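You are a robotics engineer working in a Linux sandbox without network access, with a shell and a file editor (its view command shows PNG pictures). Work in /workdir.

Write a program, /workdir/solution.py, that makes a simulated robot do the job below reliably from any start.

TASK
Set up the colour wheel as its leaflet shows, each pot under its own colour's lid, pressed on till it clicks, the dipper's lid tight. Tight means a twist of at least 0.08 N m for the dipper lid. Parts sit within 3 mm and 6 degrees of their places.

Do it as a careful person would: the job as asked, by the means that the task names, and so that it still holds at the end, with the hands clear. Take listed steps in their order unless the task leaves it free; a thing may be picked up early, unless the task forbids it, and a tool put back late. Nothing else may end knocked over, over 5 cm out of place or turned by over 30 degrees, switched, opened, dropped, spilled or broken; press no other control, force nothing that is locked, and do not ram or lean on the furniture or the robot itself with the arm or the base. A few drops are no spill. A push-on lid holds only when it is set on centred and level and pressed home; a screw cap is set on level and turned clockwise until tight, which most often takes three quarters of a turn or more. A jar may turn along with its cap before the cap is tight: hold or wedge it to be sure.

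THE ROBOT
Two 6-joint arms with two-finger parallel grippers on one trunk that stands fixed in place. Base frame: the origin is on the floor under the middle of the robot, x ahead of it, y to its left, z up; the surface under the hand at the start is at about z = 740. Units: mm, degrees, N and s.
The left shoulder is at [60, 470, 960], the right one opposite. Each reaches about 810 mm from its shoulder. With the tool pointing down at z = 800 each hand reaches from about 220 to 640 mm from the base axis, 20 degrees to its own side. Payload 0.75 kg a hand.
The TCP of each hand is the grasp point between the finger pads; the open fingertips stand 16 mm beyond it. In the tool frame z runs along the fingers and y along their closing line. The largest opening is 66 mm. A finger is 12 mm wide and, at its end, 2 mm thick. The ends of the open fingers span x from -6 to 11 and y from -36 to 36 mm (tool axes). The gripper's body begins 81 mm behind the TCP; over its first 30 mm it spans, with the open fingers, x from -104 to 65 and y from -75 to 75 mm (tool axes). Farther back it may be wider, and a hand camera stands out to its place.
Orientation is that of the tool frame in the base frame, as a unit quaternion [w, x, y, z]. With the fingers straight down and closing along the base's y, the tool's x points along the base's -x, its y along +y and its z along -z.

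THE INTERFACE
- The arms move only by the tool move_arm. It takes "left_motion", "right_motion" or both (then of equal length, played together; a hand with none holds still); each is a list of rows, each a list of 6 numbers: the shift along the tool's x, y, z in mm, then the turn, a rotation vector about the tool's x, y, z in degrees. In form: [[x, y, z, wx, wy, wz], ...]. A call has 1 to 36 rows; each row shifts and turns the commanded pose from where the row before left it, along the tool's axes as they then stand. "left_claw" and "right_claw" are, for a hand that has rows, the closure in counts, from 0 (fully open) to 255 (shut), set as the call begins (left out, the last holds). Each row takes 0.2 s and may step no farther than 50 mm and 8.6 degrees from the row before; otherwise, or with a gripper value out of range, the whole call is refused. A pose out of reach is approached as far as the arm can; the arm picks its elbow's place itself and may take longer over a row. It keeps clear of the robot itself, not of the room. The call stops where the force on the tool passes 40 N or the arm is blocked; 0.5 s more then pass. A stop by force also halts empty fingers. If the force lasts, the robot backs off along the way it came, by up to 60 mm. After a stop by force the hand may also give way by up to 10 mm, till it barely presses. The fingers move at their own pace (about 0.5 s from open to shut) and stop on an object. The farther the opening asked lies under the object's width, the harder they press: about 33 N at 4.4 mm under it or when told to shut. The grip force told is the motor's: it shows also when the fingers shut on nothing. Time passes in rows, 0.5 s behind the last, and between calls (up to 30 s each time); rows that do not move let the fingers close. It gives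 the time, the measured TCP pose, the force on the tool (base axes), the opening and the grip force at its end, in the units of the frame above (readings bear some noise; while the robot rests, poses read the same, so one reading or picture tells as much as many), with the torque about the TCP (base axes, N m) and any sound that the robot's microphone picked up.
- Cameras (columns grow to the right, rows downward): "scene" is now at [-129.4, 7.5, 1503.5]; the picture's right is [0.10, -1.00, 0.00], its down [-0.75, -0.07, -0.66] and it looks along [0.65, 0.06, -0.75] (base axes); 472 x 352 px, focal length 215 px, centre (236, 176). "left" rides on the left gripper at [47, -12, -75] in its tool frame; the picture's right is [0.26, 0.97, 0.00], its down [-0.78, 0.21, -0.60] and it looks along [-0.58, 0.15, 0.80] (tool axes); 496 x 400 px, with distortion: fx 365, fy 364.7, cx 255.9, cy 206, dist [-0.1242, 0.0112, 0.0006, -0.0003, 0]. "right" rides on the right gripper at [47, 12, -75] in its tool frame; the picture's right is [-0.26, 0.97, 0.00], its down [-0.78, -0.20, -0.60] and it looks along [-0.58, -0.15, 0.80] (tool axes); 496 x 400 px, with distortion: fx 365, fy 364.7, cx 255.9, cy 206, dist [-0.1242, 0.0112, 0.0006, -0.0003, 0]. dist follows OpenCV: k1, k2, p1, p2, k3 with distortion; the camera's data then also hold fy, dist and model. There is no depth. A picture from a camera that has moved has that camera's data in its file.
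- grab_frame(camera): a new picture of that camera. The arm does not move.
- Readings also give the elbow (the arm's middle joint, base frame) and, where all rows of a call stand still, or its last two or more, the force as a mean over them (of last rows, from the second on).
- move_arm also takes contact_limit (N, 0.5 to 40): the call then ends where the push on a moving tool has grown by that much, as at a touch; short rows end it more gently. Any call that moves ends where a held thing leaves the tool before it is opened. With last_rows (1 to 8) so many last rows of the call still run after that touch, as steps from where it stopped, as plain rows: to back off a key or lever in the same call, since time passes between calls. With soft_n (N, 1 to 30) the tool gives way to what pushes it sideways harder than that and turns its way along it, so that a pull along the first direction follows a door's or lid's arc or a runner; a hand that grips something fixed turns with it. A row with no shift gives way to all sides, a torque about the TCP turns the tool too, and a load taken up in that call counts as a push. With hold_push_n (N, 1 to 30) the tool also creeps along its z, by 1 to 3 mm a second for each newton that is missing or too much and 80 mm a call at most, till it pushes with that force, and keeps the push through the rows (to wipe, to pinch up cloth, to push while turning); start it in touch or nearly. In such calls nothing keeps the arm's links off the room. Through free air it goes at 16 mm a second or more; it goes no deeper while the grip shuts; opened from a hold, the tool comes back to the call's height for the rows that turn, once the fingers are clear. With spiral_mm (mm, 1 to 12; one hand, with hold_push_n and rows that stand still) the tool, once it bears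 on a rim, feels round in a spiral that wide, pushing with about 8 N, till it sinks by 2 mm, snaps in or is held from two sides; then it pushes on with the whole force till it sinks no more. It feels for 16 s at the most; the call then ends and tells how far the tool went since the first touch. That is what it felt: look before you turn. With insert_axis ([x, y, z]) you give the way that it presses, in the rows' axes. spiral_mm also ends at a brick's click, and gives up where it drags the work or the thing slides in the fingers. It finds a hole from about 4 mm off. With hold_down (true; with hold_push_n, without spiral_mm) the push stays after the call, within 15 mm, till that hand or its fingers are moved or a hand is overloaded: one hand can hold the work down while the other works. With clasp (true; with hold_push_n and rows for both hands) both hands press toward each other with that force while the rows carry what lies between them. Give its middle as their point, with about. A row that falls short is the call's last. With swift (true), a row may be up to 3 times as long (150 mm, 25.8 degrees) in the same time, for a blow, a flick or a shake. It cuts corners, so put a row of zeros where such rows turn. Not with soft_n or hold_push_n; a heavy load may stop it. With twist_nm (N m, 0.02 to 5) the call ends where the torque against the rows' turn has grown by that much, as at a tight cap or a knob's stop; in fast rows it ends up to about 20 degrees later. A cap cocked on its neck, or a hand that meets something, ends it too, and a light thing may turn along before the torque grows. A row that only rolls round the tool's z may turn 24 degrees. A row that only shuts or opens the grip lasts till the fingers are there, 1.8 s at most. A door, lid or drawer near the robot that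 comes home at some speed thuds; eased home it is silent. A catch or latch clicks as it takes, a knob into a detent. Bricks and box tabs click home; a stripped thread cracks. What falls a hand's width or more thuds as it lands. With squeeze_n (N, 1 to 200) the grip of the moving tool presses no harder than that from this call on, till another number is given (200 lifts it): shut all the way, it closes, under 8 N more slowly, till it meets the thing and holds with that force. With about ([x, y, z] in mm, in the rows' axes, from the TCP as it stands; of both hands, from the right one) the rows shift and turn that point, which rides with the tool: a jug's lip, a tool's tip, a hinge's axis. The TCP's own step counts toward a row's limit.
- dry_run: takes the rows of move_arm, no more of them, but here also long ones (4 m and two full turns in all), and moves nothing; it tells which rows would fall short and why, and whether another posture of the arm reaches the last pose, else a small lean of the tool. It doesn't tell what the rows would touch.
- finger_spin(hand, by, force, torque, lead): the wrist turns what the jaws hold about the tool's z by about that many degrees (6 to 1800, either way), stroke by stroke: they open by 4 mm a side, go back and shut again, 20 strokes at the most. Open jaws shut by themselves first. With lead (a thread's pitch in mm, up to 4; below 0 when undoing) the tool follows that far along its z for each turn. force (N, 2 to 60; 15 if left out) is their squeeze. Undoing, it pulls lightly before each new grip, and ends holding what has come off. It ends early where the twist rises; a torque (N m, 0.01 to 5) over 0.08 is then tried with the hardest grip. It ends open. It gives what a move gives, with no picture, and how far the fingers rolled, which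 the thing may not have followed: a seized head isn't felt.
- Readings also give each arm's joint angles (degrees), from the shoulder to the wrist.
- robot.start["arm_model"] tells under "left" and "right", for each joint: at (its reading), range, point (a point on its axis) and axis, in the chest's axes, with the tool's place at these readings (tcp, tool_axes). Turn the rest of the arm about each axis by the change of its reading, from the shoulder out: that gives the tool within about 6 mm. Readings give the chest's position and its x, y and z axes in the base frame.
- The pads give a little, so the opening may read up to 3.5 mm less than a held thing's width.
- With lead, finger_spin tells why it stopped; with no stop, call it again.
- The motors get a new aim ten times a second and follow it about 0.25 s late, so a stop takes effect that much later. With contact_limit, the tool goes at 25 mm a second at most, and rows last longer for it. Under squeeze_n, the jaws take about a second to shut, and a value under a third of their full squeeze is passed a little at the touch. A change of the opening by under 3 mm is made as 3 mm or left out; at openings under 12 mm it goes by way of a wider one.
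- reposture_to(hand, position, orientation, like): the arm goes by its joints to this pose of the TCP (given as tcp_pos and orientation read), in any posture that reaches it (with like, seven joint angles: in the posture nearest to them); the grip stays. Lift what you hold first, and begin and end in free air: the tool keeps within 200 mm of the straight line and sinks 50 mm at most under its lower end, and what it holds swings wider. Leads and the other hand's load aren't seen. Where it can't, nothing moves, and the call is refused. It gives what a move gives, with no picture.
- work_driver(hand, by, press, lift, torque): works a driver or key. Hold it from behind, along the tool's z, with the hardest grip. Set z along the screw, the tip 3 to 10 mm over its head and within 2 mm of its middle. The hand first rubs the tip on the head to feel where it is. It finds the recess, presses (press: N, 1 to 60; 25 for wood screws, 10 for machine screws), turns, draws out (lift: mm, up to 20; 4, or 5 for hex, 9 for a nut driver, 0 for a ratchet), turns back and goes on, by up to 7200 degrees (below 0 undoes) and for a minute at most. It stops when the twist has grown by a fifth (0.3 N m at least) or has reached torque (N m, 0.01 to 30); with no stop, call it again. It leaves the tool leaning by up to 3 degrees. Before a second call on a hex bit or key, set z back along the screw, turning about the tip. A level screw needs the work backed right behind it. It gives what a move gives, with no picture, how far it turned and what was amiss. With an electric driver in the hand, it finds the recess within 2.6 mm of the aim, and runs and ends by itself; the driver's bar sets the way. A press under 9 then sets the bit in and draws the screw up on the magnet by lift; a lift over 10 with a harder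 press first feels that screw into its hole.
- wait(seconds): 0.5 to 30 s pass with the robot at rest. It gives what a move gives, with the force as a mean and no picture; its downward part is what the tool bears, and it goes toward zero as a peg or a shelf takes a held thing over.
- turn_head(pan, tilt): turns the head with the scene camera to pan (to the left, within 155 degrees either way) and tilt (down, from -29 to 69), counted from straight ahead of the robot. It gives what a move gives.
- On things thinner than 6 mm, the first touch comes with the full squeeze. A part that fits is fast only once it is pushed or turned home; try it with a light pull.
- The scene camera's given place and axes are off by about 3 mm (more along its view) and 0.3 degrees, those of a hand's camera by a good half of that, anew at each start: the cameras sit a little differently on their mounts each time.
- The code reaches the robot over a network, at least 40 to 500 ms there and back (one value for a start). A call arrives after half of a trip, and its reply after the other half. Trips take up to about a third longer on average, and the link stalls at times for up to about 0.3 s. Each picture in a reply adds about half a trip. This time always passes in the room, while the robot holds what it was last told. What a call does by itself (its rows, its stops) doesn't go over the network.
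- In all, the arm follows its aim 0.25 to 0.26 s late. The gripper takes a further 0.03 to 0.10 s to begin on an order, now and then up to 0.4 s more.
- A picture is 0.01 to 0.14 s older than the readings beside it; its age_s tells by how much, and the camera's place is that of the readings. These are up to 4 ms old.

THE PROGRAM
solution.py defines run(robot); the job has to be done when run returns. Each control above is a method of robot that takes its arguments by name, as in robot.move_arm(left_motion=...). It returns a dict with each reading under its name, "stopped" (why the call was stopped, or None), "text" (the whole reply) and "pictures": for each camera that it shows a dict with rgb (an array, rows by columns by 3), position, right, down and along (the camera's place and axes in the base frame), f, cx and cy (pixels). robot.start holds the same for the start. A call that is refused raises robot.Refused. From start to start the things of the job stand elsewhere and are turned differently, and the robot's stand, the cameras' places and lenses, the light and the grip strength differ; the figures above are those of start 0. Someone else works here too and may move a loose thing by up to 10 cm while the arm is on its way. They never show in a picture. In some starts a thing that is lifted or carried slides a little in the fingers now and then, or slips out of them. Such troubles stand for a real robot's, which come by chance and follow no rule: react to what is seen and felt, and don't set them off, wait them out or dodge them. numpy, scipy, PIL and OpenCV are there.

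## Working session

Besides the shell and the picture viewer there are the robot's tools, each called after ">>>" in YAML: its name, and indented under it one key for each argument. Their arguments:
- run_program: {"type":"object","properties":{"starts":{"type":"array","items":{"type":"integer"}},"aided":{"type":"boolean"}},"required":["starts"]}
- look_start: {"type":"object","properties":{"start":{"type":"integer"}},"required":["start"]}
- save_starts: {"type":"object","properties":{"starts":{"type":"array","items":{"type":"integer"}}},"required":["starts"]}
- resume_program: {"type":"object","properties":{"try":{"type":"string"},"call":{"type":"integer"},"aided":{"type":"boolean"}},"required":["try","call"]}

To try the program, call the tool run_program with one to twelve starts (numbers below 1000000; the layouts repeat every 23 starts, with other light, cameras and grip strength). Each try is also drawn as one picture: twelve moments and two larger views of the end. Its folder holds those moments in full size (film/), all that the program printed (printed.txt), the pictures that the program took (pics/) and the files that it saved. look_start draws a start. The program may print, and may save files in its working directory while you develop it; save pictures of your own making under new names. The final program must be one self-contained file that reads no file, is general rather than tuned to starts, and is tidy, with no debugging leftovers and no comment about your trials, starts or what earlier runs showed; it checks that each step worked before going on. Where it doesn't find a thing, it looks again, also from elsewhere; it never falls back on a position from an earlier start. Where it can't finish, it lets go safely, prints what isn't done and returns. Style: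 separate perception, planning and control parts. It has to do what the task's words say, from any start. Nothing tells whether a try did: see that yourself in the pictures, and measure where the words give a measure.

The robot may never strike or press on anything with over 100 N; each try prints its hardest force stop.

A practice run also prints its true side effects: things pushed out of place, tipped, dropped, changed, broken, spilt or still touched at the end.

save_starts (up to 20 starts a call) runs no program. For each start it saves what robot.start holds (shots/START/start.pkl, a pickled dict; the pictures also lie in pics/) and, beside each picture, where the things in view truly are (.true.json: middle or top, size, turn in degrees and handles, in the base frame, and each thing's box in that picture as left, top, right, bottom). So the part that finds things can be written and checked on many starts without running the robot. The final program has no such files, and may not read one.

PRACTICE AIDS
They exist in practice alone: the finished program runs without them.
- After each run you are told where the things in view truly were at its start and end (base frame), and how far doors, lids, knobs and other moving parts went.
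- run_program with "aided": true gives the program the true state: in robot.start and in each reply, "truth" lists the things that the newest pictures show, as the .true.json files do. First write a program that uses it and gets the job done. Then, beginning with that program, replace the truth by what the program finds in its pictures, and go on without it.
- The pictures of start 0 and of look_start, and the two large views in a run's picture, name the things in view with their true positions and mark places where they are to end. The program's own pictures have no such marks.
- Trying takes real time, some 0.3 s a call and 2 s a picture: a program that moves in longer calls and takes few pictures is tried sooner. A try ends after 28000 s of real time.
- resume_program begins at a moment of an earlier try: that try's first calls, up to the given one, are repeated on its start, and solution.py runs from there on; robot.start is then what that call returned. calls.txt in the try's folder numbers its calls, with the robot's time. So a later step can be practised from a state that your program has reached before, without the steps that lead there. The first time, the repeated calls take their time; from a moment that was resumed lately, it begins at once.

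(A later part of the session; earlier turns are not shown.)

```bash
cd /workdir && cat src/a_head.py src/c_parts.py
```

```text
"""Sets up the colour wheel: dipper, dipper lid, eight paint pots and their lids.

Perception finds the wheel and the parts with the cameras and calibrates both arms on the
wheel.  Planning chooses arms, grasps and resting places.  Control moves the soft arms by
their joints.  The job at the end strings these together and checks every step.

Lengths are in mm and angles in radians, unless a name or a comment says degrees.
Poses are 4x4 matrices in the base frame.
"""
import copy
from collections import namedtuple
from contextlib import suppress
from functools import lru_cache
from operator import attrgetter

import cv2
import numpy as np
from scipy.ndimage import gaussian_filter1d, maximum_filter1d
from scipy.optimize import least_squares
from scipy.spatial.transform import Rotation

# ======================================================================================
# The set, its leaflet and the robot's hand
# ======================================================================================

# The leaflet's view from above: colours clockwise from the well with the yellow dot.
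COLOURS = ("yellow", "orange", "red", "pink", "purple", "blue", "teal", "green")
DOTTED = ("yellow", "red", "blue")
POT_ORDER = ("pink", "red", "orange", "yellow", "green", "teal", "blue", "purple")
LID_ORDER = ("green", "teal", "blue", "purple", "pink", "red", "orange", "yellow")

TABLE_Z = 740.0
MAT_Z = 752.0
MAT_HALF = np.array([160.0, 400.0])
WHEEL_Z = 769.0
WHEEL_RADIUS = 102.2
WELL_RING = 68.0
WELL_RADIUS = 16.5
WELL_DEPTH = 12.0
SOCKET_APOTHEM = 24.7
DOT_RING = 93.5
DOT_RADIUS = 6.0

# A kind of part: its greatest radius, its height, the radius of its top face, its width in the
# grip, the jaws' opening round it, and where it is pinched (below its top, behind the fingertips).
Kind = namedtuple("Kind", "name radius height face width opening depth inset")
POT = Kind("pot", 15.0, 34.0, 11.7, 28.5, 40.0, 10.5, 4.0)
LID = Kind("lid", 16.5, 10.0, 12.6, 31.5, 43.0, 6.5, 0.0)
DIPPER = Kind("dipper", 26.5, 49.5, 19.8, 43.3, 57.0, 16.0, 4.0)
CAP = Kind("dipper lid", 24.0, 12.0, 24.0, 47.9, 61.0, 6.5, 0.0)
NECK_RADIUS, NECK_HEIGHT = 13.3, 5.6
HOLLOW_RADIUS = 13.6
PAINT_RADIUS, PAINT_DEPTH = 13.6, 32.0
RIM_RADII, SHOULDER_DEPTH = (19.1, 20.45), 7.6
HEX_APOTHEM, HEX_HEIGHTS = 23.0, (2.5, 14.5)


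class Part(namedtuple("Part", "kind colour")):
    """A part of the set.  Its pose is that of the middle of its top, with z along its axis."""

    def __str__(self):
        return f"{self.colour} {self.kind.name}".strip()


THE_DIPPER, THE_CAP = Part(DIPPER, ""), Part(CAP, "")
STEPS = (THE_DIPPER, THE_CAP, *(Part(POT, c) for c in POT_ORDER), *(Part(LID, c) for c in LID_ORDER))

# How far a lid's top stands above what it closes when it is laid on, and the dipper's when it is screwed home.
LID_LAID, CAP_LAID, CAP_HOME = 5.4, 8.7, 4.5

HANDS = ("left", "right")
STAND_FRONT, STAND_TOP = 182.0, 832.0
FULL_OPENING = 66.0
# Outline of a finger as (x, distance out from its pad, z) in the tool frame.
FINGER_TIP = np.array([[-1.7, 0.07, 16.55], [8.2, 0.07, 16.55]])
FINGER_BACK = np.array([[-2.22, 0.07, 15.0], [-20.23, 5.1, -35.0]])
FINGER_FRONT = np.array([[8.22, 3.03, 15.0], [13.3, 13.72, -10.0]])
TIP = np.array([3.2, 0.0, 16.5])


# ======================================================================================
# Geometry
# ======================================================================================

UP = np.array([0.0, 0.0, 1.0])
rad = np.radians
TIPPED = rad(12)


def unit(v):
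    return v / (np.linalg.norm(v, axis=-1, keepdims=True) + 1e-12)


def wrap(angle, period=2 * np.pi):
    return (angle + period / 2) % period - period / 2


def turn(vector):
    """Rotation matrix of a rotation vector."""
    return cv2.Rodrigues(np.asarray(vector, float).reshape(3))[0]


def turn_of(matrix):
    """Rotation vector of a rotation matrix."""
    return Rotation.from_matrix(matrix).as_rotvec()


def turn_y(angle):
    c, s = np.cos(angle), np.sin(angle)
    return np.array([[c, 0.0, s], [0.0, 1.0, 0.0], [-s, 0.0, c]])


def turn_z(angle):
    c, s = np.cos(angle), np.sin(angle)
    return np.array([[c, -s, 0.0], [s, c, 0.0], [0.0, 0.0, 1.0]])


def turn_onto(a, b):
    """The least rotation that takes direction a to direction b."""
    return turn(unit(np.cross(a, b)) * angle_between(a, b))


def angle_between(a, b):
    return np.arctan2(np.linalg.norm(np.cross(a, b)), np.dot(a, b))


def nearest_rotation(matrix):
    u, _, vt = np.linalg.svd(matrix)
    return u @ vt


def heading(v):
    return np.arctan2(v[1], v[0])


def direction(angle):
    """Level unit vector(s) with that heading."""
    return np.stack([np.cos(angle), np.sin(angle), np.zeros_like(angle, float)], -1)


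def frame(rotation, position):
    pose = np.eye(4)
    pose[:3, :3] = rotation
    pose[:3, 3] = position
    return pose


def upright(position):
    return frame(np.eye(3), position)


def inverse(pose):
    return frame(pose[:3, :3].T, -pose[:3, :3].T @ pose[:3, 3])


def apply(pose, points):
    return np.asarray(points, float) @ pose[:3, :3].T + pose[:3, 3]


def shifted(pose, shift):
    return frame(pose[:3, :3], pose[:3, 3] + shift)


def nudged(pose, step):
    """The pose shifted by step[:3] and turned about its origin by step[3:] (base axes)."""
    return frame(turn(step[3:]) @ pose[:3, :3], pose[:3, 3] + step[:3])


def step_between(a, b):
    """The step that nudges pose a to pose b."""
    return np.r_[b[:3, 3] - a[:3, 3], turn_of(b[:3, :3] @ a[:3, :3].T)]


def attitude(yaw, pitch):
    """Tool rotation with the fingers leaning from straight down towards the heading yaw."""
    return turn_z(yaw) @ turn_y(np.pi - pitch)


def backed(tool, distance):
    """The tool's pose drawn back along its fingers and a little upwards."""
    return shifted(tool, distance * unit(0.4 * UP - tool[:3, 2]))


def tilt_of(pose):
    return angle_between(pose[:3, 2], UP)


def lies(pose):
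    return tilt_of(pose) > rad(60)


def overturned(pose):
    return tilt_of(pose) > rad(135)


def middle_of(kind, pose):
    return apply(pose, -kind.height / 2 * UP)


def upside_down(kind):
    """The turn, in a part's frame, that swaps its ends."""
    return frame(turn_y(np.pi), -kind.height * UP)


def levelled(pose, z):
    """The pose set upright, at that height."""
    return frame(turn_onto(pose[:3, 2], UP) @ pose[:3, :3], np.r_[pose[:2, 3], z])


def stance(top, axis):
    """Pose of a round part with that axis, its x axis in the upright plane through the axis."""
    return frame(turn_z(heading(axis)) @ turn_y(angle_between(axis, UP)), top)


def ring(radius, count, z=0.0):
    """Points on a circle round the z axis, and their outward directions."""
    outward = direction((np.arange(count) + 0.5) * 2 * np.pi / count)
    return radius * outward + z * UP, outward


def square_grid(half, pitch):
    """Level points, a pitch apart, up to `half` either way from the origin."""
    count = int(half / pitch)
    x, y = np.meshgrid(*[np.arange(-count, count + 1) * pitch] * 2, indexing="ij")
    return np.stack([x, y, np.zeros_like(x)], -1)


def cubic_grid(half, pitch):
    """A list of points, a pitch apart, up to `half` along each axis from the origin."""
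    level = square_grid(half, pitch)
    return np.vstack([level.reshape(-1, 3) + rise * UP for rise in level[0, :, 1]])


class Chain:
    """Kinematics of an arm.  Its angles are: heading, lean of the upper arm, bend of the
    elbow, roll of the forearm, bend of the wrist and roll of the tool."""

    def __init__(self, shoulder, lengths, zeros=np.zeros(6)):
        self.shoulder = np.asarray(shoulder, float)
        self.lengths = np.asarray(lengths, float)
        self.zeros = zeros

    def links(self, angles):
        """The joints' axes, a point on each of them, and the tool's pose."""
        q = angles + self.zeros
        base = turn_z(q[0])
        forearm = base @ turn_y(q[1] + q[2])
        rolled = forearm @ turn_z(q[3])
        tool = rolled @ turn_y(q[4]) @ turn_z(q[5])
        elbow = self.shoulder + self.lengths[0] * (base @ turn_y(q[1]))[:, 2]
        wrist = elbow + self.lengths[1] * forearm[:, 2]
        axes = np.array([UP, base[:, 1], base[:, 1], forearm[:, 2], rolled[:, 1], tool[:, 2]])
        points = np.array([self.shoulder, self.shoulder, elbow, wrist, wrist, wrist])
        return axes, points, frame(tool, wrist + self.lengths[2] * tool[:, 2])

    def pose(self, angles):
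        return self.links(angles)[2]

    def jacobian(self, angles):
        axes, points, tool = self.links(angles)
        return np.vstack([np.cross(axes, tool[:3, 3] - points).T, axes.T])

    def solve(self, pose):
        """Angles for a pose, elbow up; the elbow comes out straight where it is too far."""
        upper, fore, hand = self.lengths
        reach = pose[:3, 3] - hand * pose[:3, 2] - self.shoulder
        azimuth = heading(reach)
        cosine = (reach @ reach - upper ** 2 - fore ** 2) / (2 * upper * fore)
        bend = np.arccos(min(1.0, max(-1.0, cosine)))
        lean = (np.arctan2(np.hypot(reach[0], reach[1]), reach[2])
                - np.arctan2(fore * np.sin(bend), upper + fore * np.cos(bend)))
        rest = (turn_z(azimuth) @ turn_y(lean + bend)).T @ pose[:3, :3]
        wrist = (np.arctan2(rest[1, 2], rest[0, 2]), np.arccos(min(1.0, rest[2, 2])),
                 np.arctan2(rest[2, 1], -rest[2, 0]))
        return np.array([azimuth, lean, bend, *wrist]) - self.zeros

    def corrected(self, errors):
        """This chain with errors in its zeros (6), its shoulder's place (3) and lengths (3)."""
        return Chain(self.shoulder + errors[6:9], self.lengths + errors[9:12], errors[:6])


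# ======================================================================================
# Perception: the parts
# ======================================================================================

HUES = np.array([53.0, 22.0, 1.0, 329.0, 270.0, 229.0, 183.0, 104.0])
SWINGS = rad([5, -5, 10, -10, 16, -16, 23, -23, 31, -31])

# A sighting isn't sure if glare leaves the part's colour in doubt; each possible colour then has its own.
Sighting = namedtuple("Sighting", "part eye pose quality sure", defaults=(True,))


def facing(view, pose):
    """The camera as seen from a part: its direction across the part's axis, and the sine of its
    height above the part's top."""
    toward = unit(apply(inverse(pose), view.eye))
    return unit(toward * [1, 1, 0]), toward[2]


def silhouette(view, pose, radius, top, bottom, change):
    """The edges of a cylinder about a part's axis that stand against what lies behind it."""
    eye, outline = apply(inverse(pose), view.eye), Outline()
    points, outward = ring(radius, 60)
    for height, way in ((top, 1), (bottom, -1)):
        keep = (outward @ eye > radius) != (way * (eye[2] - height) > 0)
        outline.add(points[keep] + height * UP, np.cross(UP, outward[keep]), outward[keep] + way * UP, change)
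    if np.hypot(*eye[:2]) > abs(eye[2]):
        for out in direction(heading(eye) + np.array([1, -1]) * np.arccos(radius / np.hypot(*eye[:2]))):
            outline.add(radius * out + np.arange(bottom + 2, top - 1, 2.0)[:, None] * UP, UP, out, change)
    return outline


def pot_outline(view, pose):
    """The paint's edge in the top, which blur draws in from afar; for a pot that lies or is seen
    from low down, also the edges round its side."""
    if overturned(pose):
        return silhouette(view, pose, PAINT_RADIUS, -NECK_HEIGHT, -PAINT_DEPTH, ANY)
    near, rise = facing(view, pose)
    outline, lying = Outline(), tilt_of(pose) > rad(45)
    if rise > (0.3 if lying else 0.15):
        outline.add_circle(0.0, POT.face - 0.0025 * max(0.0, np.linalg.norm(pose[:3, 3] - view.eye) - 140), 48, WHITER)
    if lying or rise <= 0.15:
        side = np.cross(UP, near)
        angles = rad(np.linspace(-60, 60, 16))[:, None]
        arc = near * np.cos(angles) + side * np.sin(angles)
        outline.add(NECK_RADIUS * arc - NECK_HEIGHT * UP, np.cross(UP, arc), UP, WHITER)
        if rise < 0.6:
            outline.add(PAINT_RADIUS * arc - PAINT_DEPTH * UP, np.cross(UP, arc), -UP, WHITER)
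            for out in (side, -side):
                outline.add(PAINT_RADIUS * out + near - np.linspace(9, 29, 14)[:, None] * UP, UP, out, WHITER)
    return outline


def lid_outline(view, pose):
    """The edge of the coloured top; for a lid that is tipped far, also those of its white body."""
    _, rise = facing(view, pose)
    standing = tilt_of(pose) < rad(45) and rise > 0.15
    outline = Outline() if standing else silhouette(view, pose, LID.radius, 0.0, -LID.height, ANY)
    if rise < -0.3:
        outline.add_circle(-LID.height * UP, HOLLOW_RADIUS, 48, BRIGHTER)
    return outline.add_circle(0.0, LID.face, 48, WHITER) if rise > 0.15 else outline


def tipped_dipper_outline(view, pose):
    """The rim, the sides of the body and, if it lies, the edges of those flats of the foot that face the camera."""
    near, rise = facing(view, pose)
    outline = Outline().add_circle(0.0, RIM_RADII[1], 40, ANY, lambda outward: (outward @ near > 0) | (rise > 0.1))
    for out in (np.cross(UP, near), np.cross(near, UP)):
        outline.add(DIPPER.width / 2 * out + 2 * near - np.linspace(9, 32, 8)[:, None] * UP, UP, out, ANY)
    for normal in direction(np.arange(6 if lies(pose) else 0) * np.pi / 3):
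        along, foot = np.cross(UP, normal), HEX_APOTHEM * normal - DIPPER.height * UP
        if normal @ unit(apply(inverse(pose), view.eye) - foot) > 0.1:
            for height in HEX_HEIGHTS:
                outline.add(foot + height * UP + np.linspace(-11, 11, 8)[:, None] * along, along, UP, ANY)
            for end in HEX_APOTHEM * np.tan(np.pi / 6) * np.array([along, -along]):
                outline.add(foot + end + np.linspace(4, 13, 4)[:, None] * UP, UP, end, ANY)
    return outline


def dipper_outline(view, pose):
    """The edges of the rim and, from close by, of the shoulder under it."""
    if tilt_of(pose) > rad(27):
        return tipped_dipper_outline(view, pose)
    near, _ = facing(view, pose)
    distance = np.linalg.norm(pose[:3, 3] - view.eye)
    outline = Outline().add_circle(0.0, RIM_RADII[0], 60, ANY)
    outline.add_circle(0.0, RIM_RADII[1], 60, ANY, lambda outward: (outward @ near < 0.0) | (distance < 110))
    if distance < 160:
        outline.add_circle(-SHOULDER_DEPTH * UP, DIPPER.width / 2, 60, ANY, lambda outward: outward @ near > 0.3)
    return outline


def cap_outline(view, pose):
    return silhouette(view, pose, CAP.radius, 0.0, 0.5 - CAP.height, BRIGHTER)


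OUTLINES = {POT: pot_outline, LID: lid_outline, DIPPER: dipper_outline, CAP: cap_outline}


def fit_part(view, kind, guess, reach, doubt=None):
    """Fits a part that is within `reach` mm of a guessed pose; without a doubt, a resting one."""
    scale = view.focal[0] / np.linalg.norm(guess[:3, 3] - view.eye)
    spans = [round(reach * scale / 1.7 ** k) for k in range(6) if reach * scale / 1.7 ** k > 3] + [3, 2]
    slack = scale * (1.0 if kind.height > kind.radius and tilt_of(guess) > rad(45) else 0.35)
    doubt = resting_doubt(guess) if doubt is None else doubt
    return fit_outline([view], guess, OUTLINES[kind], spans, doubt, slack=max(1.0, slack))


def resting_doubt(pose):
    """How far from a guess a part may be that lies, leans or stands."""
    if lies(pose):
        return doubt_of(5, 0.5, 0.5, 15)
    return doubt_of(5, 3, 6, 0.01) if tilt_of(pose) > rad(4) else doubt_of(5, 0.5, 0.3, 0.01)


def ways_to_rest(view, table, kind, pixel):
    """The poses in which a part's top could show round a pixel: upright or, for a lid, leaning
    down from an edge."""
    ways = []
    for level in (WHEEL_Z, MAT_Z, TABLE_Z):
        top = view.on_level(pixel, level + kind.height)
        if table.floor(top, 4.0) >= level >= table.floor(top, kind.radius - 10):
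            ways.append(upright(top))
    points, outward = ring(kind.radius + 4, 24)
    levels = table.floor(view.on_level(pixel, MAT_Z + kind.height / 2) + points)
    if kind.height < kind.radius and np.ptp(levels) > 0:
        downhill = unit((levels.mean() - levels) @ outward)
        ways.append(stance(view.on_level(pixel, levels.min() + kind.height + kind.radius / 2.3), UP + 0.6 * downhill))
    return ways


def colours_at(view, pose, points):
    """The picture's colours at those points of a part that are in view."""
    points = apply(pose, points)
    return view.sample(view.project(points))[view.shows(points)]


def hsv_of(colour):
    return cv2.cvtColor(np.float32([[colour]]), cv2.COLOR_RGB2HSV)[0, 0]


def hues_of(colour):
    """The hues that a colour may have, for a channel that the camera has clipped may in truth be brighter."""
    return [hsv_of(colour * gains)[0] for gains in (1.0, *(1 + 0.3 * np.eye(3)[colour > 250]))]


def colour_index(hue):
    return np.abs(wrap(np.asarray(hue)[..., None] - HUES, 360)).argmin(-1)


def paint_and_white(view, kind, pose):
    """Colours seen on a pot's or lid's paint, and on its white rim."""
    near, rise = facing(view, pose)
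    if rise > 0.5 or kind is LID:
        return colours_at(view, pose, ring(8.0, 16)[0]), colours_at(view, pose, ring(1.09 * kind.face, 24)[0])
    arc = np.array([turn_z(angle) @ near for angle in rad(np.arange(-40, 41, 10))])
    return (colours_at(view, pose, PAINT_RADIUS * arc - 18 * UP), colours_at(view, pose, NECK_RADIUS * arc - 3 * UP))


def sightings_of(view, kind, pose, quality):
    """Sightings of a pot or lid in that pose, named by its colour; none unless paint lies beside white there."""
    paint, white = paint_and_white(view, kind, pose)
    if min(len(paint), len(white)) < 4:
        return []
    paint, white = np.median(paint, 0), white[white.min(1).argsort()[-len(white) // 3]]
    saturation, tinge = hsv_of(paint)[1], hsv_of(white)[1]
    if saturation <= 0.14 or tinge >= min(0.3, 0.6 * saturation) or white.min() <= max(120, paint.min() + 30):
        return []
    indices = np.unique(colour_index(hues_of(paint)))
    return [Sighting(Part(kind, COLOURS[index]), view.eye, pose, quality, len(indices) == 1) for index in indices]


def borne_out(overview, sighting):
    """Whether a view from afar clearly shows a sighting's colour in its place."""
    colours = overview.sample(overview.project(sighting.pose[:3, 3] + square_grid(8, 2.0).reshape(-1, 3)))
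    hue, _, _ = max(map(hsv_of, colours), key=lambda hsv: hsv[1])
    return abs(wrap(hue - HUES[COLOURS.index(sighting.part.colour)], 360)) < 10


def kind_by_rim(view, pose, face):
    """Whether a coloured top of that radius has a lid's broad white rim or a pot's narrow one."""
    paint, *rim = (colours_at(view, pose, ring(share * face, 32)[0]).min(1) for share in (0.7, 1.06, 1.12, 1.18))
    white = np.percentile(np.concatenate(rim), 90)
    return POT if white - np.percentile(rim[-1], 35) > 0.26 * (white - np.median(paint)) else LID


def patches(view, masks, areas, level):
    """Middles, in pixels, of the compact patches in some masks whose area in mm² is in a range."""
    found = []
    for mask in masks:
        _, _, stats, middles = cv2.connectedComponentsWithStats(np.uint8(mask & (view.open > 0)), connectivity=4)
        compact = (stats[:, 4] > 80) & (stats[:, 4] > 0.45 * stats[:, 2] * stats[:, 3])
        for size, middle in zip(stats[1:, 4][compact[1:]], middles[1:][compact[1:]]):
            sight = view.on_level(middle, level) - view.eye
            area = size * (sight @ view.pose[:3, 2] / view.focal[0]) ** 2
            if areas[0] < area < areas[1] and all(np.linalg.norm(middle - other) > 4 for other in found):
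                found.append(middle)
    return found


def standing_at(view, table, pixel, height):
    """The point on a pixel's line of sight that is that high above what lies under it."""
    for level in (WHEEL_Z, MAT_Z, TABLE_Z):
        point = view.on_level(pixel, level + height)
        if table.floor(point) >= level:
            return point


def sight_standing(view, table, pixel):
    """Sightings of a pot or lid whose top shows round a pixel."""
    found = []
    for kind in (POT, LID):
        for guess in ways_to_rest(view, table, kind, pixel):
            fit = fit_part(view, kind, guess, 4.0)
            sightings = sightings_of(view, kind, fit.pose, fit.share) if fit.in_view > 42 and fit.share > 0.65 else []
            if sightings and kind_by_rim(view, fit.pose, kind.face) is kind:
                found += sightings
    return found


def sight_lying(view, table, pixel):
    """Sightings of a lying pot whose side shows round a pixel."""
    middle = standing_at(view, table, pixel, POT.radius)
    axes = direction(rad(np.arange(0, 360, 5)))
    around = view.sample(view.project(middle + 8 * UP + np.arange(12.0, 22.0)[:, None, None] * axes))
    whiteness = (2 * around.min(2) - around.max(2)).max(0)
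    axis = axes[gaussian_filter1d(whiteness, 4, mode="wrap").argmax()]
    fit = fit_part(view, POT, stance(middle + 22 * axis, axis), 5.0)
    return sightings_of(view, POT, fit.pose, 0.6 * fit.share) if fit.matched > 36 and fit.share > 0.65 else []


def sight_painted(view, table):
    """The pots and lids in a view."""
    hue, saturation, value = cv2.split(cv2.cvtColor(cv2.GaussianBlur(view.image, (0, 0), 0.7), cv2.COLOR_RGB2HSV))
    index = np.where(value > 40, colour_index(np.arange(361))[hue.astype(int)], -1)
    masks = [(index == k) & (saturation > least) for least in (0.62, 0.48, 0.34, 0.22, 0.13) for k in range(len(HUES))]
    found = []
    for pixel in patches(view, masks, (200, 1300), WHEEL_Z):
        if table.holds(view.on_level(pixel, WHEEL_Z)):
            found += sight_standing(view, table, pixel) or sight_lying(view, table, pixel)
    return found


def sight_cap(view, table):
    """Sightings of the black lid."""
    value = cv2.GaussianBlur(view.image, (0, 0), 1.0).max(2)
    found = []
    for pixel in patches(view, [value < most for most in (60, 80, 100, 120)], (1100, 3000), MAT_Z):
        middle = standing_at(view, table, pixel, CAP.height / 2)
        if table.holds(middle):
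            fit = fit_part(view, CAP, upright(middle + CAP.height / 2 * UP), 6.0, doubt_of(5, 1, 5, 0.01))
            if fit.matched > 28 and fit.share > 0.6:
                found.append(Sighting(THE_CAP, view.eye, fit.pose, fit.matched / 56))
    return found


def search_rim(view, centre, reach):
    """The likeliest place for the dipper's rim near a centre and on its level: a round edge about
    a bright, colourless inside.  Gives its score, about 0.7 at best, and the place."""
    plan = Overhead(view, centre, reach + 32, 0.6)
    radius = np.linalg.norm(plan.offsets(30), axis=2)
    brighter = plan.contrast(np.log(plan.colours.min(2) + 10), radius < 17, abs(radius - 25) < 4, 0.7)
    tinge = plan.mean(1 - plan.colours.min(2) / (plan.colours.max(2) + 1), radius < 10)[0]
    likely = np.clip(0.8 + 4 * brighter, 0, 1) * np.clip(2.8 - 10 * tinge, 0, 1)
    return plan.peak(plan.roundness(18.2, 20.6) * np.maximum(likely, 0.8 * (reach < 20)), reach)


def sight_dipper(view, table):
    score, middle = search_rim(view, view.on_level(view.centre, MAT_Z + DIPPER.height), 140)
    if score < 0.42 or not table.holds(middle):
        return []
    guess = upright(standing_at(view, table, view.project(middle), DIPPER.height))
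    return [Sighting(THE_DIPPER, view.eye, fit_part(view, DIPPER, guess, 1.0).pose, score)]


def sight_parts(view, table):
    """Sightings of the parts that aren't seated yet."""
    view = view.without([apply(table.wheel @ seat, part_shape(part.kind)) for part, seat in table.seated.items()])
    found = sight_painted(view, table)
    found += [] if THE_CAP in table.seated else sight_cap(view, table)
    found += [] if THE_DIPPER in table.seated else sight_dipper(view, table)
    return [sighting for sighting in found if sighting.part not in table.seated]


def mistaken(sighting, poses):
    """Whether a sighting shows the top of another part, of a like colour, whose pose is known."""
    sight = unit(sighting.pose[:3, 3] - sighting.eye)
    return any(part != sighting.part and (part.colour == sighting.part.colour or not sighting.sure)
               and np.linalg.norm(np.cross(sight, pose[:3, 3] - sighting.eye)) < 10 for part, pose in poses.items())


def agree(sightings):
    """The pose of each part on which most sightings agree."""
    def support(one):
        return one.quality / 2 + sum(other.quality for other in sightings if other.part == one.part
                                     and np.linalg.norm(other.pose[:3, 3] - one.pose[:3, 3]) < 8
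                                     and angle_between(other.pose[:3, 2], one.pose[:3, 2]) < rad(15))

    poses = {}
    for sighting in sorted(sightings, key=support, reverse=True):
        if sighting.part not in poses and not mistaken(sighting, poses):
            poses[sighting.part] = sighting.pose
    return poses


def bears_colour(view, part, pose):
    """Whether a part's own colour shows where it would in that pose, as it is or in the light on its rim."""
    if not part.colour or (part.kind is LID and facing(view, pose)[1] < 0.15):
        return True
    paint, white = paint_and_white(view, part.kind, pose)
    hues = [*hues_of(paint.mean(0)), hsv_of(paint.mean(0) / white.max(0, initial=1.0))[0]] if len(paint) else []
    return any(abs(wrap(hue - HUES[COLOURS.index(part.colour)], 360)) < 35 for hue in hues)


def best_fit(view, part, guesses, doubt):
    """The pose of a part that is close to the first guess or else to another; None if it isn't."""
    fits = []
    for guess in guesses:
        fits.append(fit_part(view, part.kind, guess, 2.0 if part.kind is DIPPER else 4.0, doubt))
        if fits[0].share > 0.8 or fits[-1].share > 0.9:
            break
    fit = max(fits, key=lambda fit: fit.matched * (1.08 if fit is fits[0] else 1.0))
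    if angle_between(fit.pose[:3, 2], guesses[0][:3, 2]) > rad(4):
        fit = fit_part(view, part.kind, fit.pose, 1.0, doubt)
    return fit.pose if fit.matched >= 18 and fit.share > 0.55 and bears_colour(view, part, fit.pose) else None


def recognise(view, part, guess, doubt=None):
    """The pose of a part that is expected within about 8 mm of a guess; None if it isn't there."""
    if part.kind is DIPPER and tilt_of(guess) < TIPPED:
        offsets = square_grid(8, 0.5).reshape(-1, 3)
        [likely] = likely_poses([view], DIPPER, [middle_of(DIPPER, guess)], [guess[:3, 2]], offsets)
        score, middle = search_rim(view, likely[:3, 3], 1.3)
        return fit_part(view, DIPPER, frame(guess[:3, :3], middle), 1.0, doubt).pose if score > 0.25 else None
    return best_fit(view, part, [guess, *(shifted(guess, offset) for offset in ring(6.0, 6)[0])], doubt)


def recognise_held(view, part, tool, guess):
    """The pose of a part between the fingers.  They centre it, but it may have slid along them or
    swung about the line between the pads.  None if it isn't seen."""
    pinch = apply(tool, TIP - [0.0, 0.0, part.kind.inset + 2])
    forward = np.cross(tool[:3, 1], UP)
    guesses = [shifted(guess, ahead * forward - slide * UP) for ahead in (0, 3, -3, 6, -6) for slide in (0, 3, 6, 9)]
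    guesses += [frame(turn(swing * tool[:3, 1]), pinch) @ shifted(guess, -pinch) for swing in SWINGS]
    axes = guess[:3, :3] @ turn_z(heading(guess[:3, :3].T @ tool[:3, 1]))
    spreads = np.r_[1.0, 3.0, 3.0, rad([1.0 if part.kind is DIPPER else 2.0, 0.8, 0.01])]
    return best_fit(view, part, guesses, np.kron(np.eye(2), axes) * spreads)


def orient_dipper(sights):
    """The heading of a flat of the dipper's foot, from (view, pose)s of the standing dipper."""
    spins = rad(np.arange(0, 60, 0.5))
    normals = direction(spins[:, None] + np.arange(6) * np.pi / 3)[:, :, None]
    edges = HEX_APOTHEM * normals + np.linspace(-12, 12, 12)[:, None] * np.cross(UP, normals)
    scores = np.zeros(len(spins))
    for view, pose in sights:
        near = normals @ unit((view.eye - pose[:3, 3]) * [1, 1, 0]) > 0.1
        for height in HEX_HEIGHTS:
            points = pose[:3, 3] + edges + (height - DIPPER.height) * UP
            inside, outside = (view.sample(view.project(points + step * normals).reshape(len(spins), -1, 2)).mean(2)
                               for step in (-0.7, 0.7))
            drop = np.tanh(5 * np.log((inside + 10) / (outside + 10))).reshape(points.shape[:3])
            scores += (drop * near * view.shows(points.reshape(len(spins), -1, 3)).reshape(drop.shape)).sum((1, 2))
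    return spins[gaussian_filter1d(scores, 3, mode="wrap").argmax()]
```

```bash
cd /workdir && cat src/f_job.py
```

```text
# ======================================================================================
# The job: finding its bearings
# ======================================================================================

# Views of the wheel for calibration: distance, and the tool's yaw, pitch and roll in degrees.
CALIBRATION_VIEWS = ((300, 0, -10, 0), (240, 35, 5, 0), (330, 30, 0, 35), (220, 0, 12, -30), (250, -35, 5, 0),
                     (330, -30, 0, -35), (210, 0, 12, 30), (250, 0, 22, 0), (185, 0, 5, 0))
HEAD_POSES = ((0, 50), (0, 38), (25, 50), (-25, 50), (0, 62))


class Stuck(Exception):
    """The job can't go on."""


class Scout:
    """Moves the hands' cameras over the table and keeps the table's model up to date."""

    def __init__(self, robot):
        self.robot = robot
        self.arms = [Arm(robot, hand) for hand in HANDS]
        self.out = set(self.arms)  # the arms that aren't parked
        self.unsure = set()  # the loose parts that may have tumbled
        self.table = None
        self.overview = None  # the head's view of the table

    def travel(self, arm, goal, opening=FULL_OPENING):
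        """Takes the tool up, across and down to the goal.  False if the arm was stopped."""
        for other in self.out - {arm}:
            self.park(other)
        self.out.add(arm)
        up, *across = carrying(arm, self.table, goal) if arm.load else crossing(arm, goal)
        return ((up[2, 3] < arm.pose[2, 3] + 3 or arm.move(up, speed=110.0))
                and arm.move(*across, speed=130.0 if arm.load else 220.0, opening=None if arm.load else opening)
                and (abs(across[-1][2, 3] - goal[2, 3]) < 1 or arm.move(goal, speed=110.0)))

    def park(self, arm):
        up, *across = crossing(arm, parking(arm))
        arm.move(up, speed=110.0)
        arm.move(*across, speed=220.0, opening=FULL_OPENING)
        self.out.discard(arm)

    def find_table(self):
        """Finds the wheel and the mat with the head's camera."""
        for arm in self.arms:
            self.park(arm)
        for pan, tilt in HEAD_POSES:
            self.robot.turn_head(pan=pan, tilt=tilt)
            picture = self.robot.grab_frame(camera="scene")["pictures"]["scene"]
            view = View(picture, camera_pose(picture))
            wheel, contrast = search_wheel(view, upright(view.on_level(view.centre, WHEEL_Z)), 330)
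            if contrast > 0.45:
                self.table, self.overview = Table(search_mat(view, wheel[:3, 3]), wheel), view
                return
        raise Stuck("the colour wheel was not found")

    def calibrate(self, arm):
        """Fits the arm's errors to views of the wheel, starting afresh if the wheel is moved.
        Gives what the fit was made from."""
        table, model = self.table, None
        for distance, *turns in CALIBRATION_VIEWS * 4:
            goal = viewpoint(arm, table, table.wheel[:3, 3], distance, *rad(turns))
            if goal is None or not self.travel(arm, goal):
                continue
            picture = arm.picture()
            if model is None:
                start = self.robot.start
                arm.mount = locate_camera([(start["pictures"][arm.hand], start[arm.hand + "_gripper_width"]),
                                           (picture, arm.opening)], arm.mount)
                model = ArmModel(arm.read_chain, arm.mount, [])
            view = arm.view(picture)
            seen = sight_bare_wheel(view, table.wheel, oriented=bool(model.sightings))
            if seen is None:
                continue
            if np.linalg.norm(seen[:3, 3] - table.wheel[:3, 3]) > 35:
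                model.sightings.clear()
            model.sightings.append((arm.angles, inverse(view.pose) @ seen))
            [truth], wheel, misfit = fit_arms([model], levelled(seen, WHEEL_Z))
            if misfit > 1.5:
                del model.sightings[:-1]
                table.wheel = levelled(seen, WHEEL_Z)
                continue
            (arm.chain, arm.mount), table.wheel = truth, wheel
            if len(model.sightings) == len(CALIBRATION_VIEWS):
                return model
        raise Stuck(f"the {arm.hand} hand's camera gave no steady view of the wheel")

    def calibrate_both(self):
        """Calibrates each arm, makes sure that both saw the wheel in one place, and fits them together."""
        models, wheels = {}, {}
        for arm in self.arms:
            models[arm], wheels[arm] = self.calibrate(arm), self.table.wheel
        for arm in self.arms * 3:
            moved = inverse(wheels[arm]) @ self.find_wheel(arm)
            if np.linalg.norm(moved[:3, 3]) < 3:
                break
            wheels[arm] = self.table.wheel
            models[arm].sightings[:] = [(angles, seen @ moved) for angles, seen in models[arm].sightings]
        truths, self.table.wheel, _ = fit_arms(list(models.values()), levelled(self.table.wheel, WHEEL_Z))
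        for arm, truth in zip(models, truths):
            arm.chain, arm.mount = truth

    def find_wheel(self, arm):
        """Looks for the wheel from above, and all round its last place if it isn't there."""
        table = self.table
        for offset in ((0, 0), (0, 90), (0, -90), (90, 0), (-90, 0)):
            goal = viewpoint(arm, table, table.wheel[:3, 3] + [*offset, 0], 300, pitch=rad(-15), high=0.1)
            if goal is not None and self.travel(arm, goal):
                view = arm.view()
                guess, _ = search_wheel(view, table.wheel, 140, table.empty_wells())
                if self.update_wheel(arm, view, guess, (10, 6, 3, 2), least=50):
                    return table.wheel
        raise Stuck("the colour wheel was lost")

    def update_wheel(self, arm, view, guess, spans=(6, 3, 2), least=12):
        """Fits the wheel near a guess, leaving out what parts cover.  False if it isn't there."""
        table = self.table
        view = view.without([apply(guess @ seat, part_shape(part.kind)) for part, seat in table.seated.items()]
                            + [apply(pose, part_shape(part.kind)) for part, pose in table.loose.items()]
                            + [apply(arm.pose, points) for points in arm.load_shape()])
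        outline = wheel_outline(table.empty_wells(), THE_DIPPER not in table.seated)
        if (pose := recognise_wheel(view, guess, outline, spans, least)) is not None:
            table.wheel = pose
        return pose is not None

    def look_down(self, point):
        """A view from high above a point, by the nearer hand that can give one; None if none can."""
        for arm in sorted(self.arms, key=lambda arm: -arm.side * point[1] - 40 * (arm in self.out)):
            goal = viewpoint(arm, self.table, point, 290, pitch=rad(-21), high=0.2)
            if goal is not None and self.travel(arm, goal):
                return arm.view()
        return None

    def survey(self):
        """Looks over the whole table: first for the mat's edges, then for all parts."""
        table = self.table
        views = [view for view in map(self.look_down, survey_spots(table, 0)) if view]
        doubt = doubt_of(8, 0.1, 0.02, 1.5)
        table.mat = fit_outline(views, table.mat, mat_outline(), (24, 12, 6, 3), doubt, slack=1.5).pose
        table.loose = agree([sighting for view in views for sighting in sight_parts(view, table)
                             if sighting.sure or borne_out(self.overview, sighting)])
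        missing = [part for part in STEPS if part not in table.loose]
        gaps = survey_spots(table, 1) + survey_spots(table, 2)
        if missing and not any(found for _, found in self.search(missing, gaps)):
            raise Stuck(", ".join(f"the {part}" for part in missing if part not in table.loose) + " could not be found")

    def search(self, wanted, spots):
        """Looks at one spot after another and takes note of parts that have moved.  Yields each view,
        and whether the wanted parts have been found."""
        table, known, sightings = self.table, self.table.poses(), []
        for view in filter(None, map(self.look_down, spots)):
            sightings += [sighting for sighting in sight_parts(view, table)
                          if (sighting.sure or sighting.part in wanted) and not mistaken(sighting, known)]
            found = agree(sightings)
            table.loose.update({part: pose for part, pose in found.items() if part not in table.loose
                                or np.linalg.norm(pose[:3, 3] - table.loose[part][:3, 3]) > 10})
            for part in wanted:
                pose = recognise(view, part, table.loose[part]) if part in table.loose else None
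                if pose is not None and not mistaken(Sighting(part, view.eye, pose, 1.0), table.poses()):
                    table.loose[part] = found[part] = pose
            yield view, all(part in found for part in wanted)

    def look_round(self, point, count=3):
        """Close views of a point from some sides."""
        arm, views = max(self.arms, key=lambda arm: arm.side * point[1]), []
        for yaw in rad(40) * (np.arange(count) - (count - 1) / 2):
            goal = viewpoint(arm, self.table, point, 185, yaw, rad(-10), high=0.0)
            if goal is not None and self.travel(arm, goal):
                views.append(arm.view())
        return views

    def locate(self, part):
        """Makes sure where a loose part is, looking ever farther round its last place, and closely at
        whatever may be the part."""
        def found_among(points):
            for point in sorted(points, key=lambda point: np.linalg.norm(point - place)):
                tries = sum(np.linalg.norm(point - other) < 15 for other in examined)
                examined.append(point)
                if tries < 2 and self.examine(part, point, self.look_round(point, 3 + tries)):
                    return True
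            return False

        def on_wheel(point):
            return table.off_wheel(point) < part.kind.radius

        table, examined = self.table, []
        place, seat = (middle_of(part.kind, pose) for pose in (table.loose[part], table.seat(part)))
        if (part in self.unsure or on_wheel(place)) and found_among([place, seat] if on_wheel(place) else [place]):
            return
        spots = sorted((spot for sweep in range(3) for spot in survey_spots(table, sweep)),
                       key=lambda spot: np.linalg.norm(spot - place))
        for view, found in self.search([part], [place, *(place + ring(70.0, 4)[0]), *spots]):
            middle = middle_of(part.kind, table.loose[part])
            if found and (part in self.unsure or on_wheel(middle)) and found_among([middle]):
                return
            if found and not on_wheel(middle) and (part is not THE_DIPPER or self.locate_foot(self.look_round(middle))):
                return
            if found_among(traces_of(view, table, part)):
                return
        raise Stuck(f"the {part} could not be found")

    def examine(self, part, point, views):
        """Looks in close views for a part that may rest near a point in any way.  False if it isn't there."""
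        table = self.table
        if len(views) < 2 or (pose := find_pose(views, table, part, point)) is None:
            return False
        table.loose[part] = table.settled(part.kind, pose)
        return part is not THE_DIPPER or tilt_of(pose) > TIPPED or self.locate_foot(views)

    def locate_foot(self, views):
        """Finds out how the dipper's six-sided foot is turned.  False if the views don't agree."""
        sights = [(view, seen) for view in views
                  if (seen := recognise(view, THE_DIPPER, self.table.loose[THE_DIPPER])) is not None]
        if len(sights) < 2 or np.ptp([seen[:3, 3] for _, seen in sights], axis=0).max() > 5:
            return False
        pose = sights[-1][1]
        self.table.loose[THE_DIPPER] = frame(turn_onto(UP, pose[:3, 2]) @ turn_z(orient_dipper(sights)), pose[:3, 3])
        return True
```

```bash
cd /workdir && cat src/g_work.py
```

```text
# ======================================================================================
# The job: setting up the wheel
# ======================================================================================

ATTEMPTS = 12
LAID_DOUBT, SEATED_DOUBT = doubt_of(3, 3, 4, 0.01), doubt_of(3, 0.5, 1.5, 0.01)
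RESTING_DROPS = (0.5, 3.0)
MOST_TURN = rad(36)
# A load that meets the far edge of its seat jams there, while the near edge leads it in; so it is aimed
# a little short, and feels its way back first.  Steps are away from the shoulder, sideways and up.
SEATING_AIM = np.array([-0.9, 0.0, 0.0])
FEELING_STEPS = np.array([[-1.5, 0, 0], [-1, 1.5, 0], [-1, -1.5, 0], [-2.5, 0, 0], [0.8, 1.5, 0], [0.8, -1.5, 0]])
PRESS_FORCES = (10.0, 17.0, 24.0, 30.0)
SCREW_PUSH, SCREW_SQUEEZE, SCREW_TWIST = 5.0, 22.0, 0.2


class Job(Scout):
    """Carries the parts to the wheel in the leaflet's order and fastens them."""

    def __init__(self, robot):
        super().__init__(robot)
        self.done = []

    def perform(self):
        self.find_table()
        self.calibrate_both()
        self.survey()
        self.fetch_wheel()
        for part in STEPS * 3:
            if shut_in(self.arms, self.table, part):
                self.carry(part, direct=False)
        for part in STEPS:
            self.install(part)

    def install(self, part):
        for _ in range(ATTEMPTS):
            self.fetch_wheel()
            arm = self.carry(part)
            if arm and self.inspect(arm, part) and self.fasten(arm, part):
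                self.done.append(part)
                return
        raise Stuck(f"the {part} would not go into its place")

    def fetch_wheel(self):
        """Draws the wheel nearer if some of its wells are out of reach, after clearing its way."""
        for _ in range(6):
            if seats_in_reach(self.arms, self.table.wheel, rad(36)) or not (drag := plan_drag(self.arms, self.table)):
                return
            if drag.blockers:
                self.carry(drag.blockers[0], direct=False)
            else:
                self.drag_wheel(drag.arm, drag.tool, drag.shift)
                self.find_wheel(drag.arm)

    def drag_wheel(self, arm, tool, shift):
        """Sets the shut fingers into a well and draws the wheel along, making up for what the arm lags."""
        table, wheel = self.table, self.table.wheel
        if not (self.travel(arm, backed(tool, STANDOFF), 0.0) and self.update_wheel(arm, arm.view(), wheel)):
            return
        tool = table.wheel @ inverse(wheel) @ tool
        arm.move(shifted(tool, 25 * UP), shifted(tool, 12 * UP), speed=60.0)
        arm.settle(shifted(tool, 12 * UP), TIP, level=2.0)
        lag = np.zeros(3)
        for goal in (shifted(tool, share * shift) for share in (0.0, 0.5, 0.8, 1.0, 1.0)):
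            if not arm.move(shifted(goal, lag), speed=25.0, learn=False):
                break
            lag = np.clip(lag + 0.8 * (goal[:3, 3] - arm.pose[:3, 3]) * [1, 1, 0], -30, 30)
        table.wheel = shifted(table.wheel, (arm.pose[:3, 3] - tool[:3, 3]) * [1, 1, 0] - WELL_SLACK * unit(shift))
        arm.move(shifted(arm.pose, -5 * unit(shift)), shifted(arm.pose, 30 * UP - 8 * unit(shift)), speed=40.0)

    def carry(self, part, direct=True):
        """Makes one move with a loose part.  Gives the arm if that has left it in its seat."""
        table = self.table
        self.locate(part)
        move = plan_move(self.arms, table, part, direct)
        if move.arm is None and not direct:
            return None
        if move.arm is None and (other := blocker_of(self.arms, table, part)):
            return self.carry(other, direct=False)
        if move.arm is None and (move := plan_rescue(self.arms, table, part)).arm is None:
            raise Stuck(f"no hand can take the {part} to its place")
        try:
            if self.pick(move.arm, part, move.grasp):
                if move.goal is None and self.seat(move.arm):
                    return move.arm
                self.set_down(move.arm, move.goal)
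        except Slipped:
            middle = middle_of(part.kind, move.arm.pose @ move.arm.held)
            table.loose[part] = upright(np.r_[middle[:2], table.floor(middle) + part.kind.height])
            move.arm.load = None
            self.unsure.add(part)
        return None

    def pick(self, arm, part, grasp):
        """Takes hold of a loose part.  False if it is not where it was, or not in the grip."""
        table, kind, pose = self.table, part.kind, self.table.loose[part]
        tool, opening = pose @ grasp, opening_for(table, part, pose @ grasp)
        if not self.travel(arm, backed(tool, STANDOFF), opening):
            return False
        examined = part in self.unsure and (tilt_of(pose) > TIPPED or table.off_wheel(pose[:3, 3]) < 0)
        self.unsure.add(part)
        view = arm.view()
        view = view.without(table.hiding(part, middle_of(kind, pose), view.eye))
        if (pose := recognise(view, part, pose)) is not None:
            table.loose[part], tool = pose, pose @ grasp
        elif not examined:
            return False
        if not arm.move(backed(tool, 15), tool, speed=60.0):
            return False
        if np.linalg.norm(arm.settle(tool, TIP, level=1.2, tries=3)) < 7:
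            arm.grip(0.0)
        if abs(arm.opening - kind.width) > 3:
            self.let_go(arm, opening)
            return False
        self.unsure.remove(part)
        arm.heard = ""
        arm.load, arm.held = part, inverse(arm.pose) @ table.loose.pop(part)
        arm.held[1, 3] = 0.0
        return True

    def let_go(self, arm, opening):
        arm.load = None
        arm.relax()
        arm.grip(opening)
        arm.move(backed(arm.pose, STANDOFF), speed=70.0)

    def hover(self, arm, tool):
        """Brings the load above its place of release and sees how it sits in the fingers.  Gives the view."""
        for _ in range(3):
            if self.travel(arm, hovering(tool)):
                break
        return self.view_load(arm)

    def view_load(self, arm):
        view = arm.view()
        if (seen := recognise_held(view, arm.load, arm.pose, arm.pose @ arm.held)) is not None:
            arm.held = inverse(arm.pose) @ seen
        return view

    def lower(self, arm, tool, entry=None):
        """Lowers the load straight down.  If it enters something `entry` mm above the end, the aim is
        set right just before and just after that.  Gives how far short of the end it stays."""
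        foot = apply(arm.held, -arm.load.kind.height * UP)
        above = shifted(tool, ((entry or 4.0) + 2.5) * UP)
        arm.move(shifted(tool, (HOVER - 5) * UP), above, speed=60.0)
        arm.settle(above, foot, level=0.9 if entry else 2.0)
        if entry:
            inside = shifted(tool, (entry - 1.5) * UP)
            arm.move(inside, speed=20.0, learn=False)
            arm.settle(inside, foot, level=0.6, height=2.5, tries=3, learn=False)
        arm.move(tool, speed=20.0, learn=False)
        return arm.pose[2, 3] - tool[2, 3]

    def set_down(self, arm, goal=None):
        """Stands the load on the given spot or on another free one; failing that, lays it down as it is."""
        table, part = self.table, arm.load
        for spot in [goal] * (goal is not None) + table.free_spots(part):
            if (tool := plan_release(arm, table, spot, RESTING_DROPS)) is None:
                continue
            self.hover(arm, tool)
            if (tool := plan_release(arm, table, spot, RESTING_DROPS, MOST_TURN)) is not None:
                self.lower(arm, tool)
                break
        else:
            if (tool := plan_riddance(arm, table)) is None or not self.travel(arm, tool):
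                raise Stuck(f"there is no place to put the {part} down")
            spot = levelled(arm.pose @ arm.held, MAT_Z + part.kind.height)
        if tilt_of(arm.pose @ arm.held) > rad(10):
            self.unsure.add(part)
        table.loose[part] = frame(spot[:3, :3], np.r_[(arm.pose @ arm.held)[:2, 3], spot[2, 3]])
        self.let_go(arm, part.kind.opening)

    def seat(self, arm):
        """Lays the load into its seat and lets go of it.  False if it is still in the hand."""
        table, part, base = self.table, arm.load, base_of(arm.load)
        depth = part.kind.height - {LID: LID_LAID, CAP: CAP_LAID}[part.kind] if base else WELL_DEPTH
        drops = (-1.0,) if base else (1.0, 3.5, MOST_DROP)
        wheel_sure = False
        for _ in range(4):
            if (tool := plan_release(arm, table, table.seat(part), drops)) is None:
                break
            if not self.check_seat(arm, self.hover(arm, tool)) and not wheel_sure:
                self.find_wheel(arm)
                wheel_sure = True
                continue
            seat, wheel_sure = table.seat(part), False
            if (tool := plan_release(arm, table, seat, drops, MOST_TURN)) is None:
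                continue
            if self.insert(arm, tool, depth - ((tool @ arm.held)[2, 3] - seat[2, 3])):
                table.seated[part] = inverse(table.wheel) @ seat
                self.let_go(arm, part.kind.opening)
                return True
        return False

    def insert(self, arm, tool, way_in):
        """Lowers the load into its seat.  True if it is upright and far enough in to slide home when let go."""
        kind, height = arm.load.kind, (tool @ arm.held)[2, 3]
        if kind is CAP:
            self.lower(arm, tool, way_in)
            self.wiggle(arm, tool, np.vstack([ring(2.0, 6)[0], ring(2.0, 6)[0][:1]]))
            return True
        tool = shifted(tool, arm.bearing() @ SEATING_AIM)
        caught = 0.6 * way_in if kind is LID else way_in - 1.2
        if self.lower(arm, tool, way_in) < (caught if kind is DIPPER else 0.6 * way_in):
            return True
        self.wiggle(arm, tool, FEELING_STEPS @ arm.bearing().T)
        self.view_load(arm)
        pose = arm.pose @ arm.held
        return pose[2, 3] - height < caught and tilt_of(pose) < rad(4.5)

    def check_seat(self, arm, view):
        """Brings the wheel, and the part that a lid is to close, up to date from a close view."""
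        table, base = self.table, base_of(arm.load)
        found = self.update_wheel(arm, view, table.wheel, (12, 6, 3, 2))
        view = view.without([apply(arm.pose, points) for points in arm.load_shape()])
        if base and (seen := recognise(view, base, table.wheel @ table.seated[base], SEATED_DOUBT)) is not None:
            table.seated[base] = inverse(table.wheel) @ seen
            return True
        return found

    def wiggle(self, arm, tool, steps):
        """Feels for the way in, bearing down lightly, with a load that has landed on an edge."""
        start = arm.pose[2, 3]
        lightly = shifted(tool, max(0.0, start - 5.5 - tool[2, 3]) * UP)
        for step in steps:
            arm.follow([arm.chain.solve(shifted(lightly, step))], learn=False)
            if arm.pose[2, 3] < start - 2.5:
                break
        arm.move(tool, speed=20.0, learn=False)

    def inspect(self, arm, part):
        """Whether a part that has just been let go sits well in its seat; if not, it counts as loose.
        Where the first look leaves a doubt, as it does with the shiny dipper, the wheel and the part
        are sought afresh."""
        table, view, post = self.table, arm.view(), arm.pose
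        self.update_wheel(arm, view, table.wheel)
        seat = table.seat(part)
        pose = recognise(view, part, seat, LAID_DOUBT)
        if pose is not None and sits(pose, seat) and part is not THE_DIPPER:
            guess = frame(seat[:3, :3], np.r_[pose[:2, 3], seat[2, 3]])
            pose = fit_part(view, part.kind, guess, 2.0, SEATED_DOUBT).pose
        else:
            self.find_wheel(arm)
            self.unseat(part, table.seat(part) if pose is None else pose)
            self.locate(part)
            if not (sits(table.loose[part], table.seat(part)) and self.travel(arm, post)):
                return False
            pose = levelled(table.loose.pop(part), seat[2, 3])
        table.seated[part] = inverse(table.wheel) @ pose
        return True

    def unseat(self, part, pose):
        del self.table.seated[part]
        self.table.loose[part] = pose

    def fasten(self, arm, part):
        fast = self.press(arm, part) if part.kind is LID else self.screw() if part.kind is CAP else True
        if not fast:
            self.unseat(part, self.table.wheel @ self.table.seated[part])
        return fast

    def press(self, arm, part):
        """Presses on a lid's middle with the shut fingers' lower corner till it snaps."""
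        top, rotation = (self.table.wheel @ self.table.seated[part])[:3, 3], arm.pose[:3, :3]
        corner = TIP + np.clip(-25 * rotation[2, 0], -5, 5) * np.array([1.0, 0.0, 0.0])
        tool = frame(rotation, top - rotation @ corner)
        if "snap" not in arm.heard:
            arm.grip(0.0)
            arm.move(shifted(tool, 12 * UP), shifted(tool, 3 * UP), speed=50.0)
            arm.settle(shifted(tool, 3 * UP), corner)
            arm.move(shifted(tool, -2 * UP), speed=15.0, learn=False)
            angles = arm.angles
            for force in PRESS_FORCES:
                ramp = [arm.pushing(angles, corner, force - less) for less in (4, 2, 0)]
                if not arm.send(ramp) or "snap" in arm.heard:
                    break
            arm.move(shifted(arm.pose, 12 * UP), backed(tool, STANDOFF - 8), speed=60.0, learn=False)
        return "snap" in arm.heard

    def screw(self):
        """Turns the dipper's lid clockwise, stroke by stroke, till it resists and sits low and level."""
        table = self.table
        for _ in range(5):
            cap = table.wheel @ table.seated[THE_CAP]
            arm, tools = plan_strokes(self.arms, table, cap)
            if arm is None or not self.travel(arm, backed(tools[0], STANDOFF)):
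                return False
            arm.move(backed(tools[0], 15), speed=60.0)
            tight = any(self.stroke(arm, [shifted(tool, -0.7 * count * UP) for tool in tools]) for count in range(3))
            arm.move(backed(arm.pose, STANDOFF), speed=70.0)
            view = arm.view()
            self.update_wheel(arm, view, table.wheel)
            cap = recognise(view, THE_CAP, cap, doubt_of(2, 3, 3, 0.01))
            if cap is None or tilt_of(cap) > rad(5):
                return False
            table.seated[THE_CAP] = inverse(table.wheel) @ cap
            if tight and table.seated[THE_CAP][2, 3] < DIPPER.height - WELL_DEPTH + CAP_HOME + 1.8:
                return True
        return False

    def stroke(self, arm, tools):
        """Goes back round the lid with open jaws, grips it and turns it.  True if it resists."""
        nearest = int(np.argmin([np.linalg.norm(step_between(arm.pose, tool)[3:]) for tool in tools]))
        arm.move(*tools[nearest::-3], tools[0], speed=150.0)
        arm.settle(tools[0], TIP, level=1.2, height=1.0, tries=3)
        arm.grip(0.0, SCREW_SQUEEZE)
        path = [arm.chain.solve(tool) for tool in tools]
        commands = [arm.pushing(angles, TIP, SCREW_PUSH, np.sign(angles - before) * [1, 0, 0, 1, 0, 1])
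                    for before, angles in zip(path, path[1:])]
        arm.send(commands, twist_nm=SCREW_TWIST)
        tight = "torque grew" in str(arm.reply["stopped"]) and abs(arm.opening - CAP.width) < 3
        arm.relax()
        arm.grip(FULL_OPENING)
        return tight

    def finish(self):
        """Puts down whatever a hand still holds, and takes the hands out of the way."""
        for arm in self.arms:
            if arm.load:
                with suppress(Stuck, Slipped):
                    self.set_down(arm)
                arm.load = None
            self.park(arm)


def run(robot):
    job = Job(robot)
    try:
        job.perform()
    except (Stuck, robot.Refused) as trouble:
        print(f"Stopped: {trouble}.")
        print("Not done:", ", ".join(str(part) for part in STEPS if part not in job.done))
    finally:
        job.finish()
```

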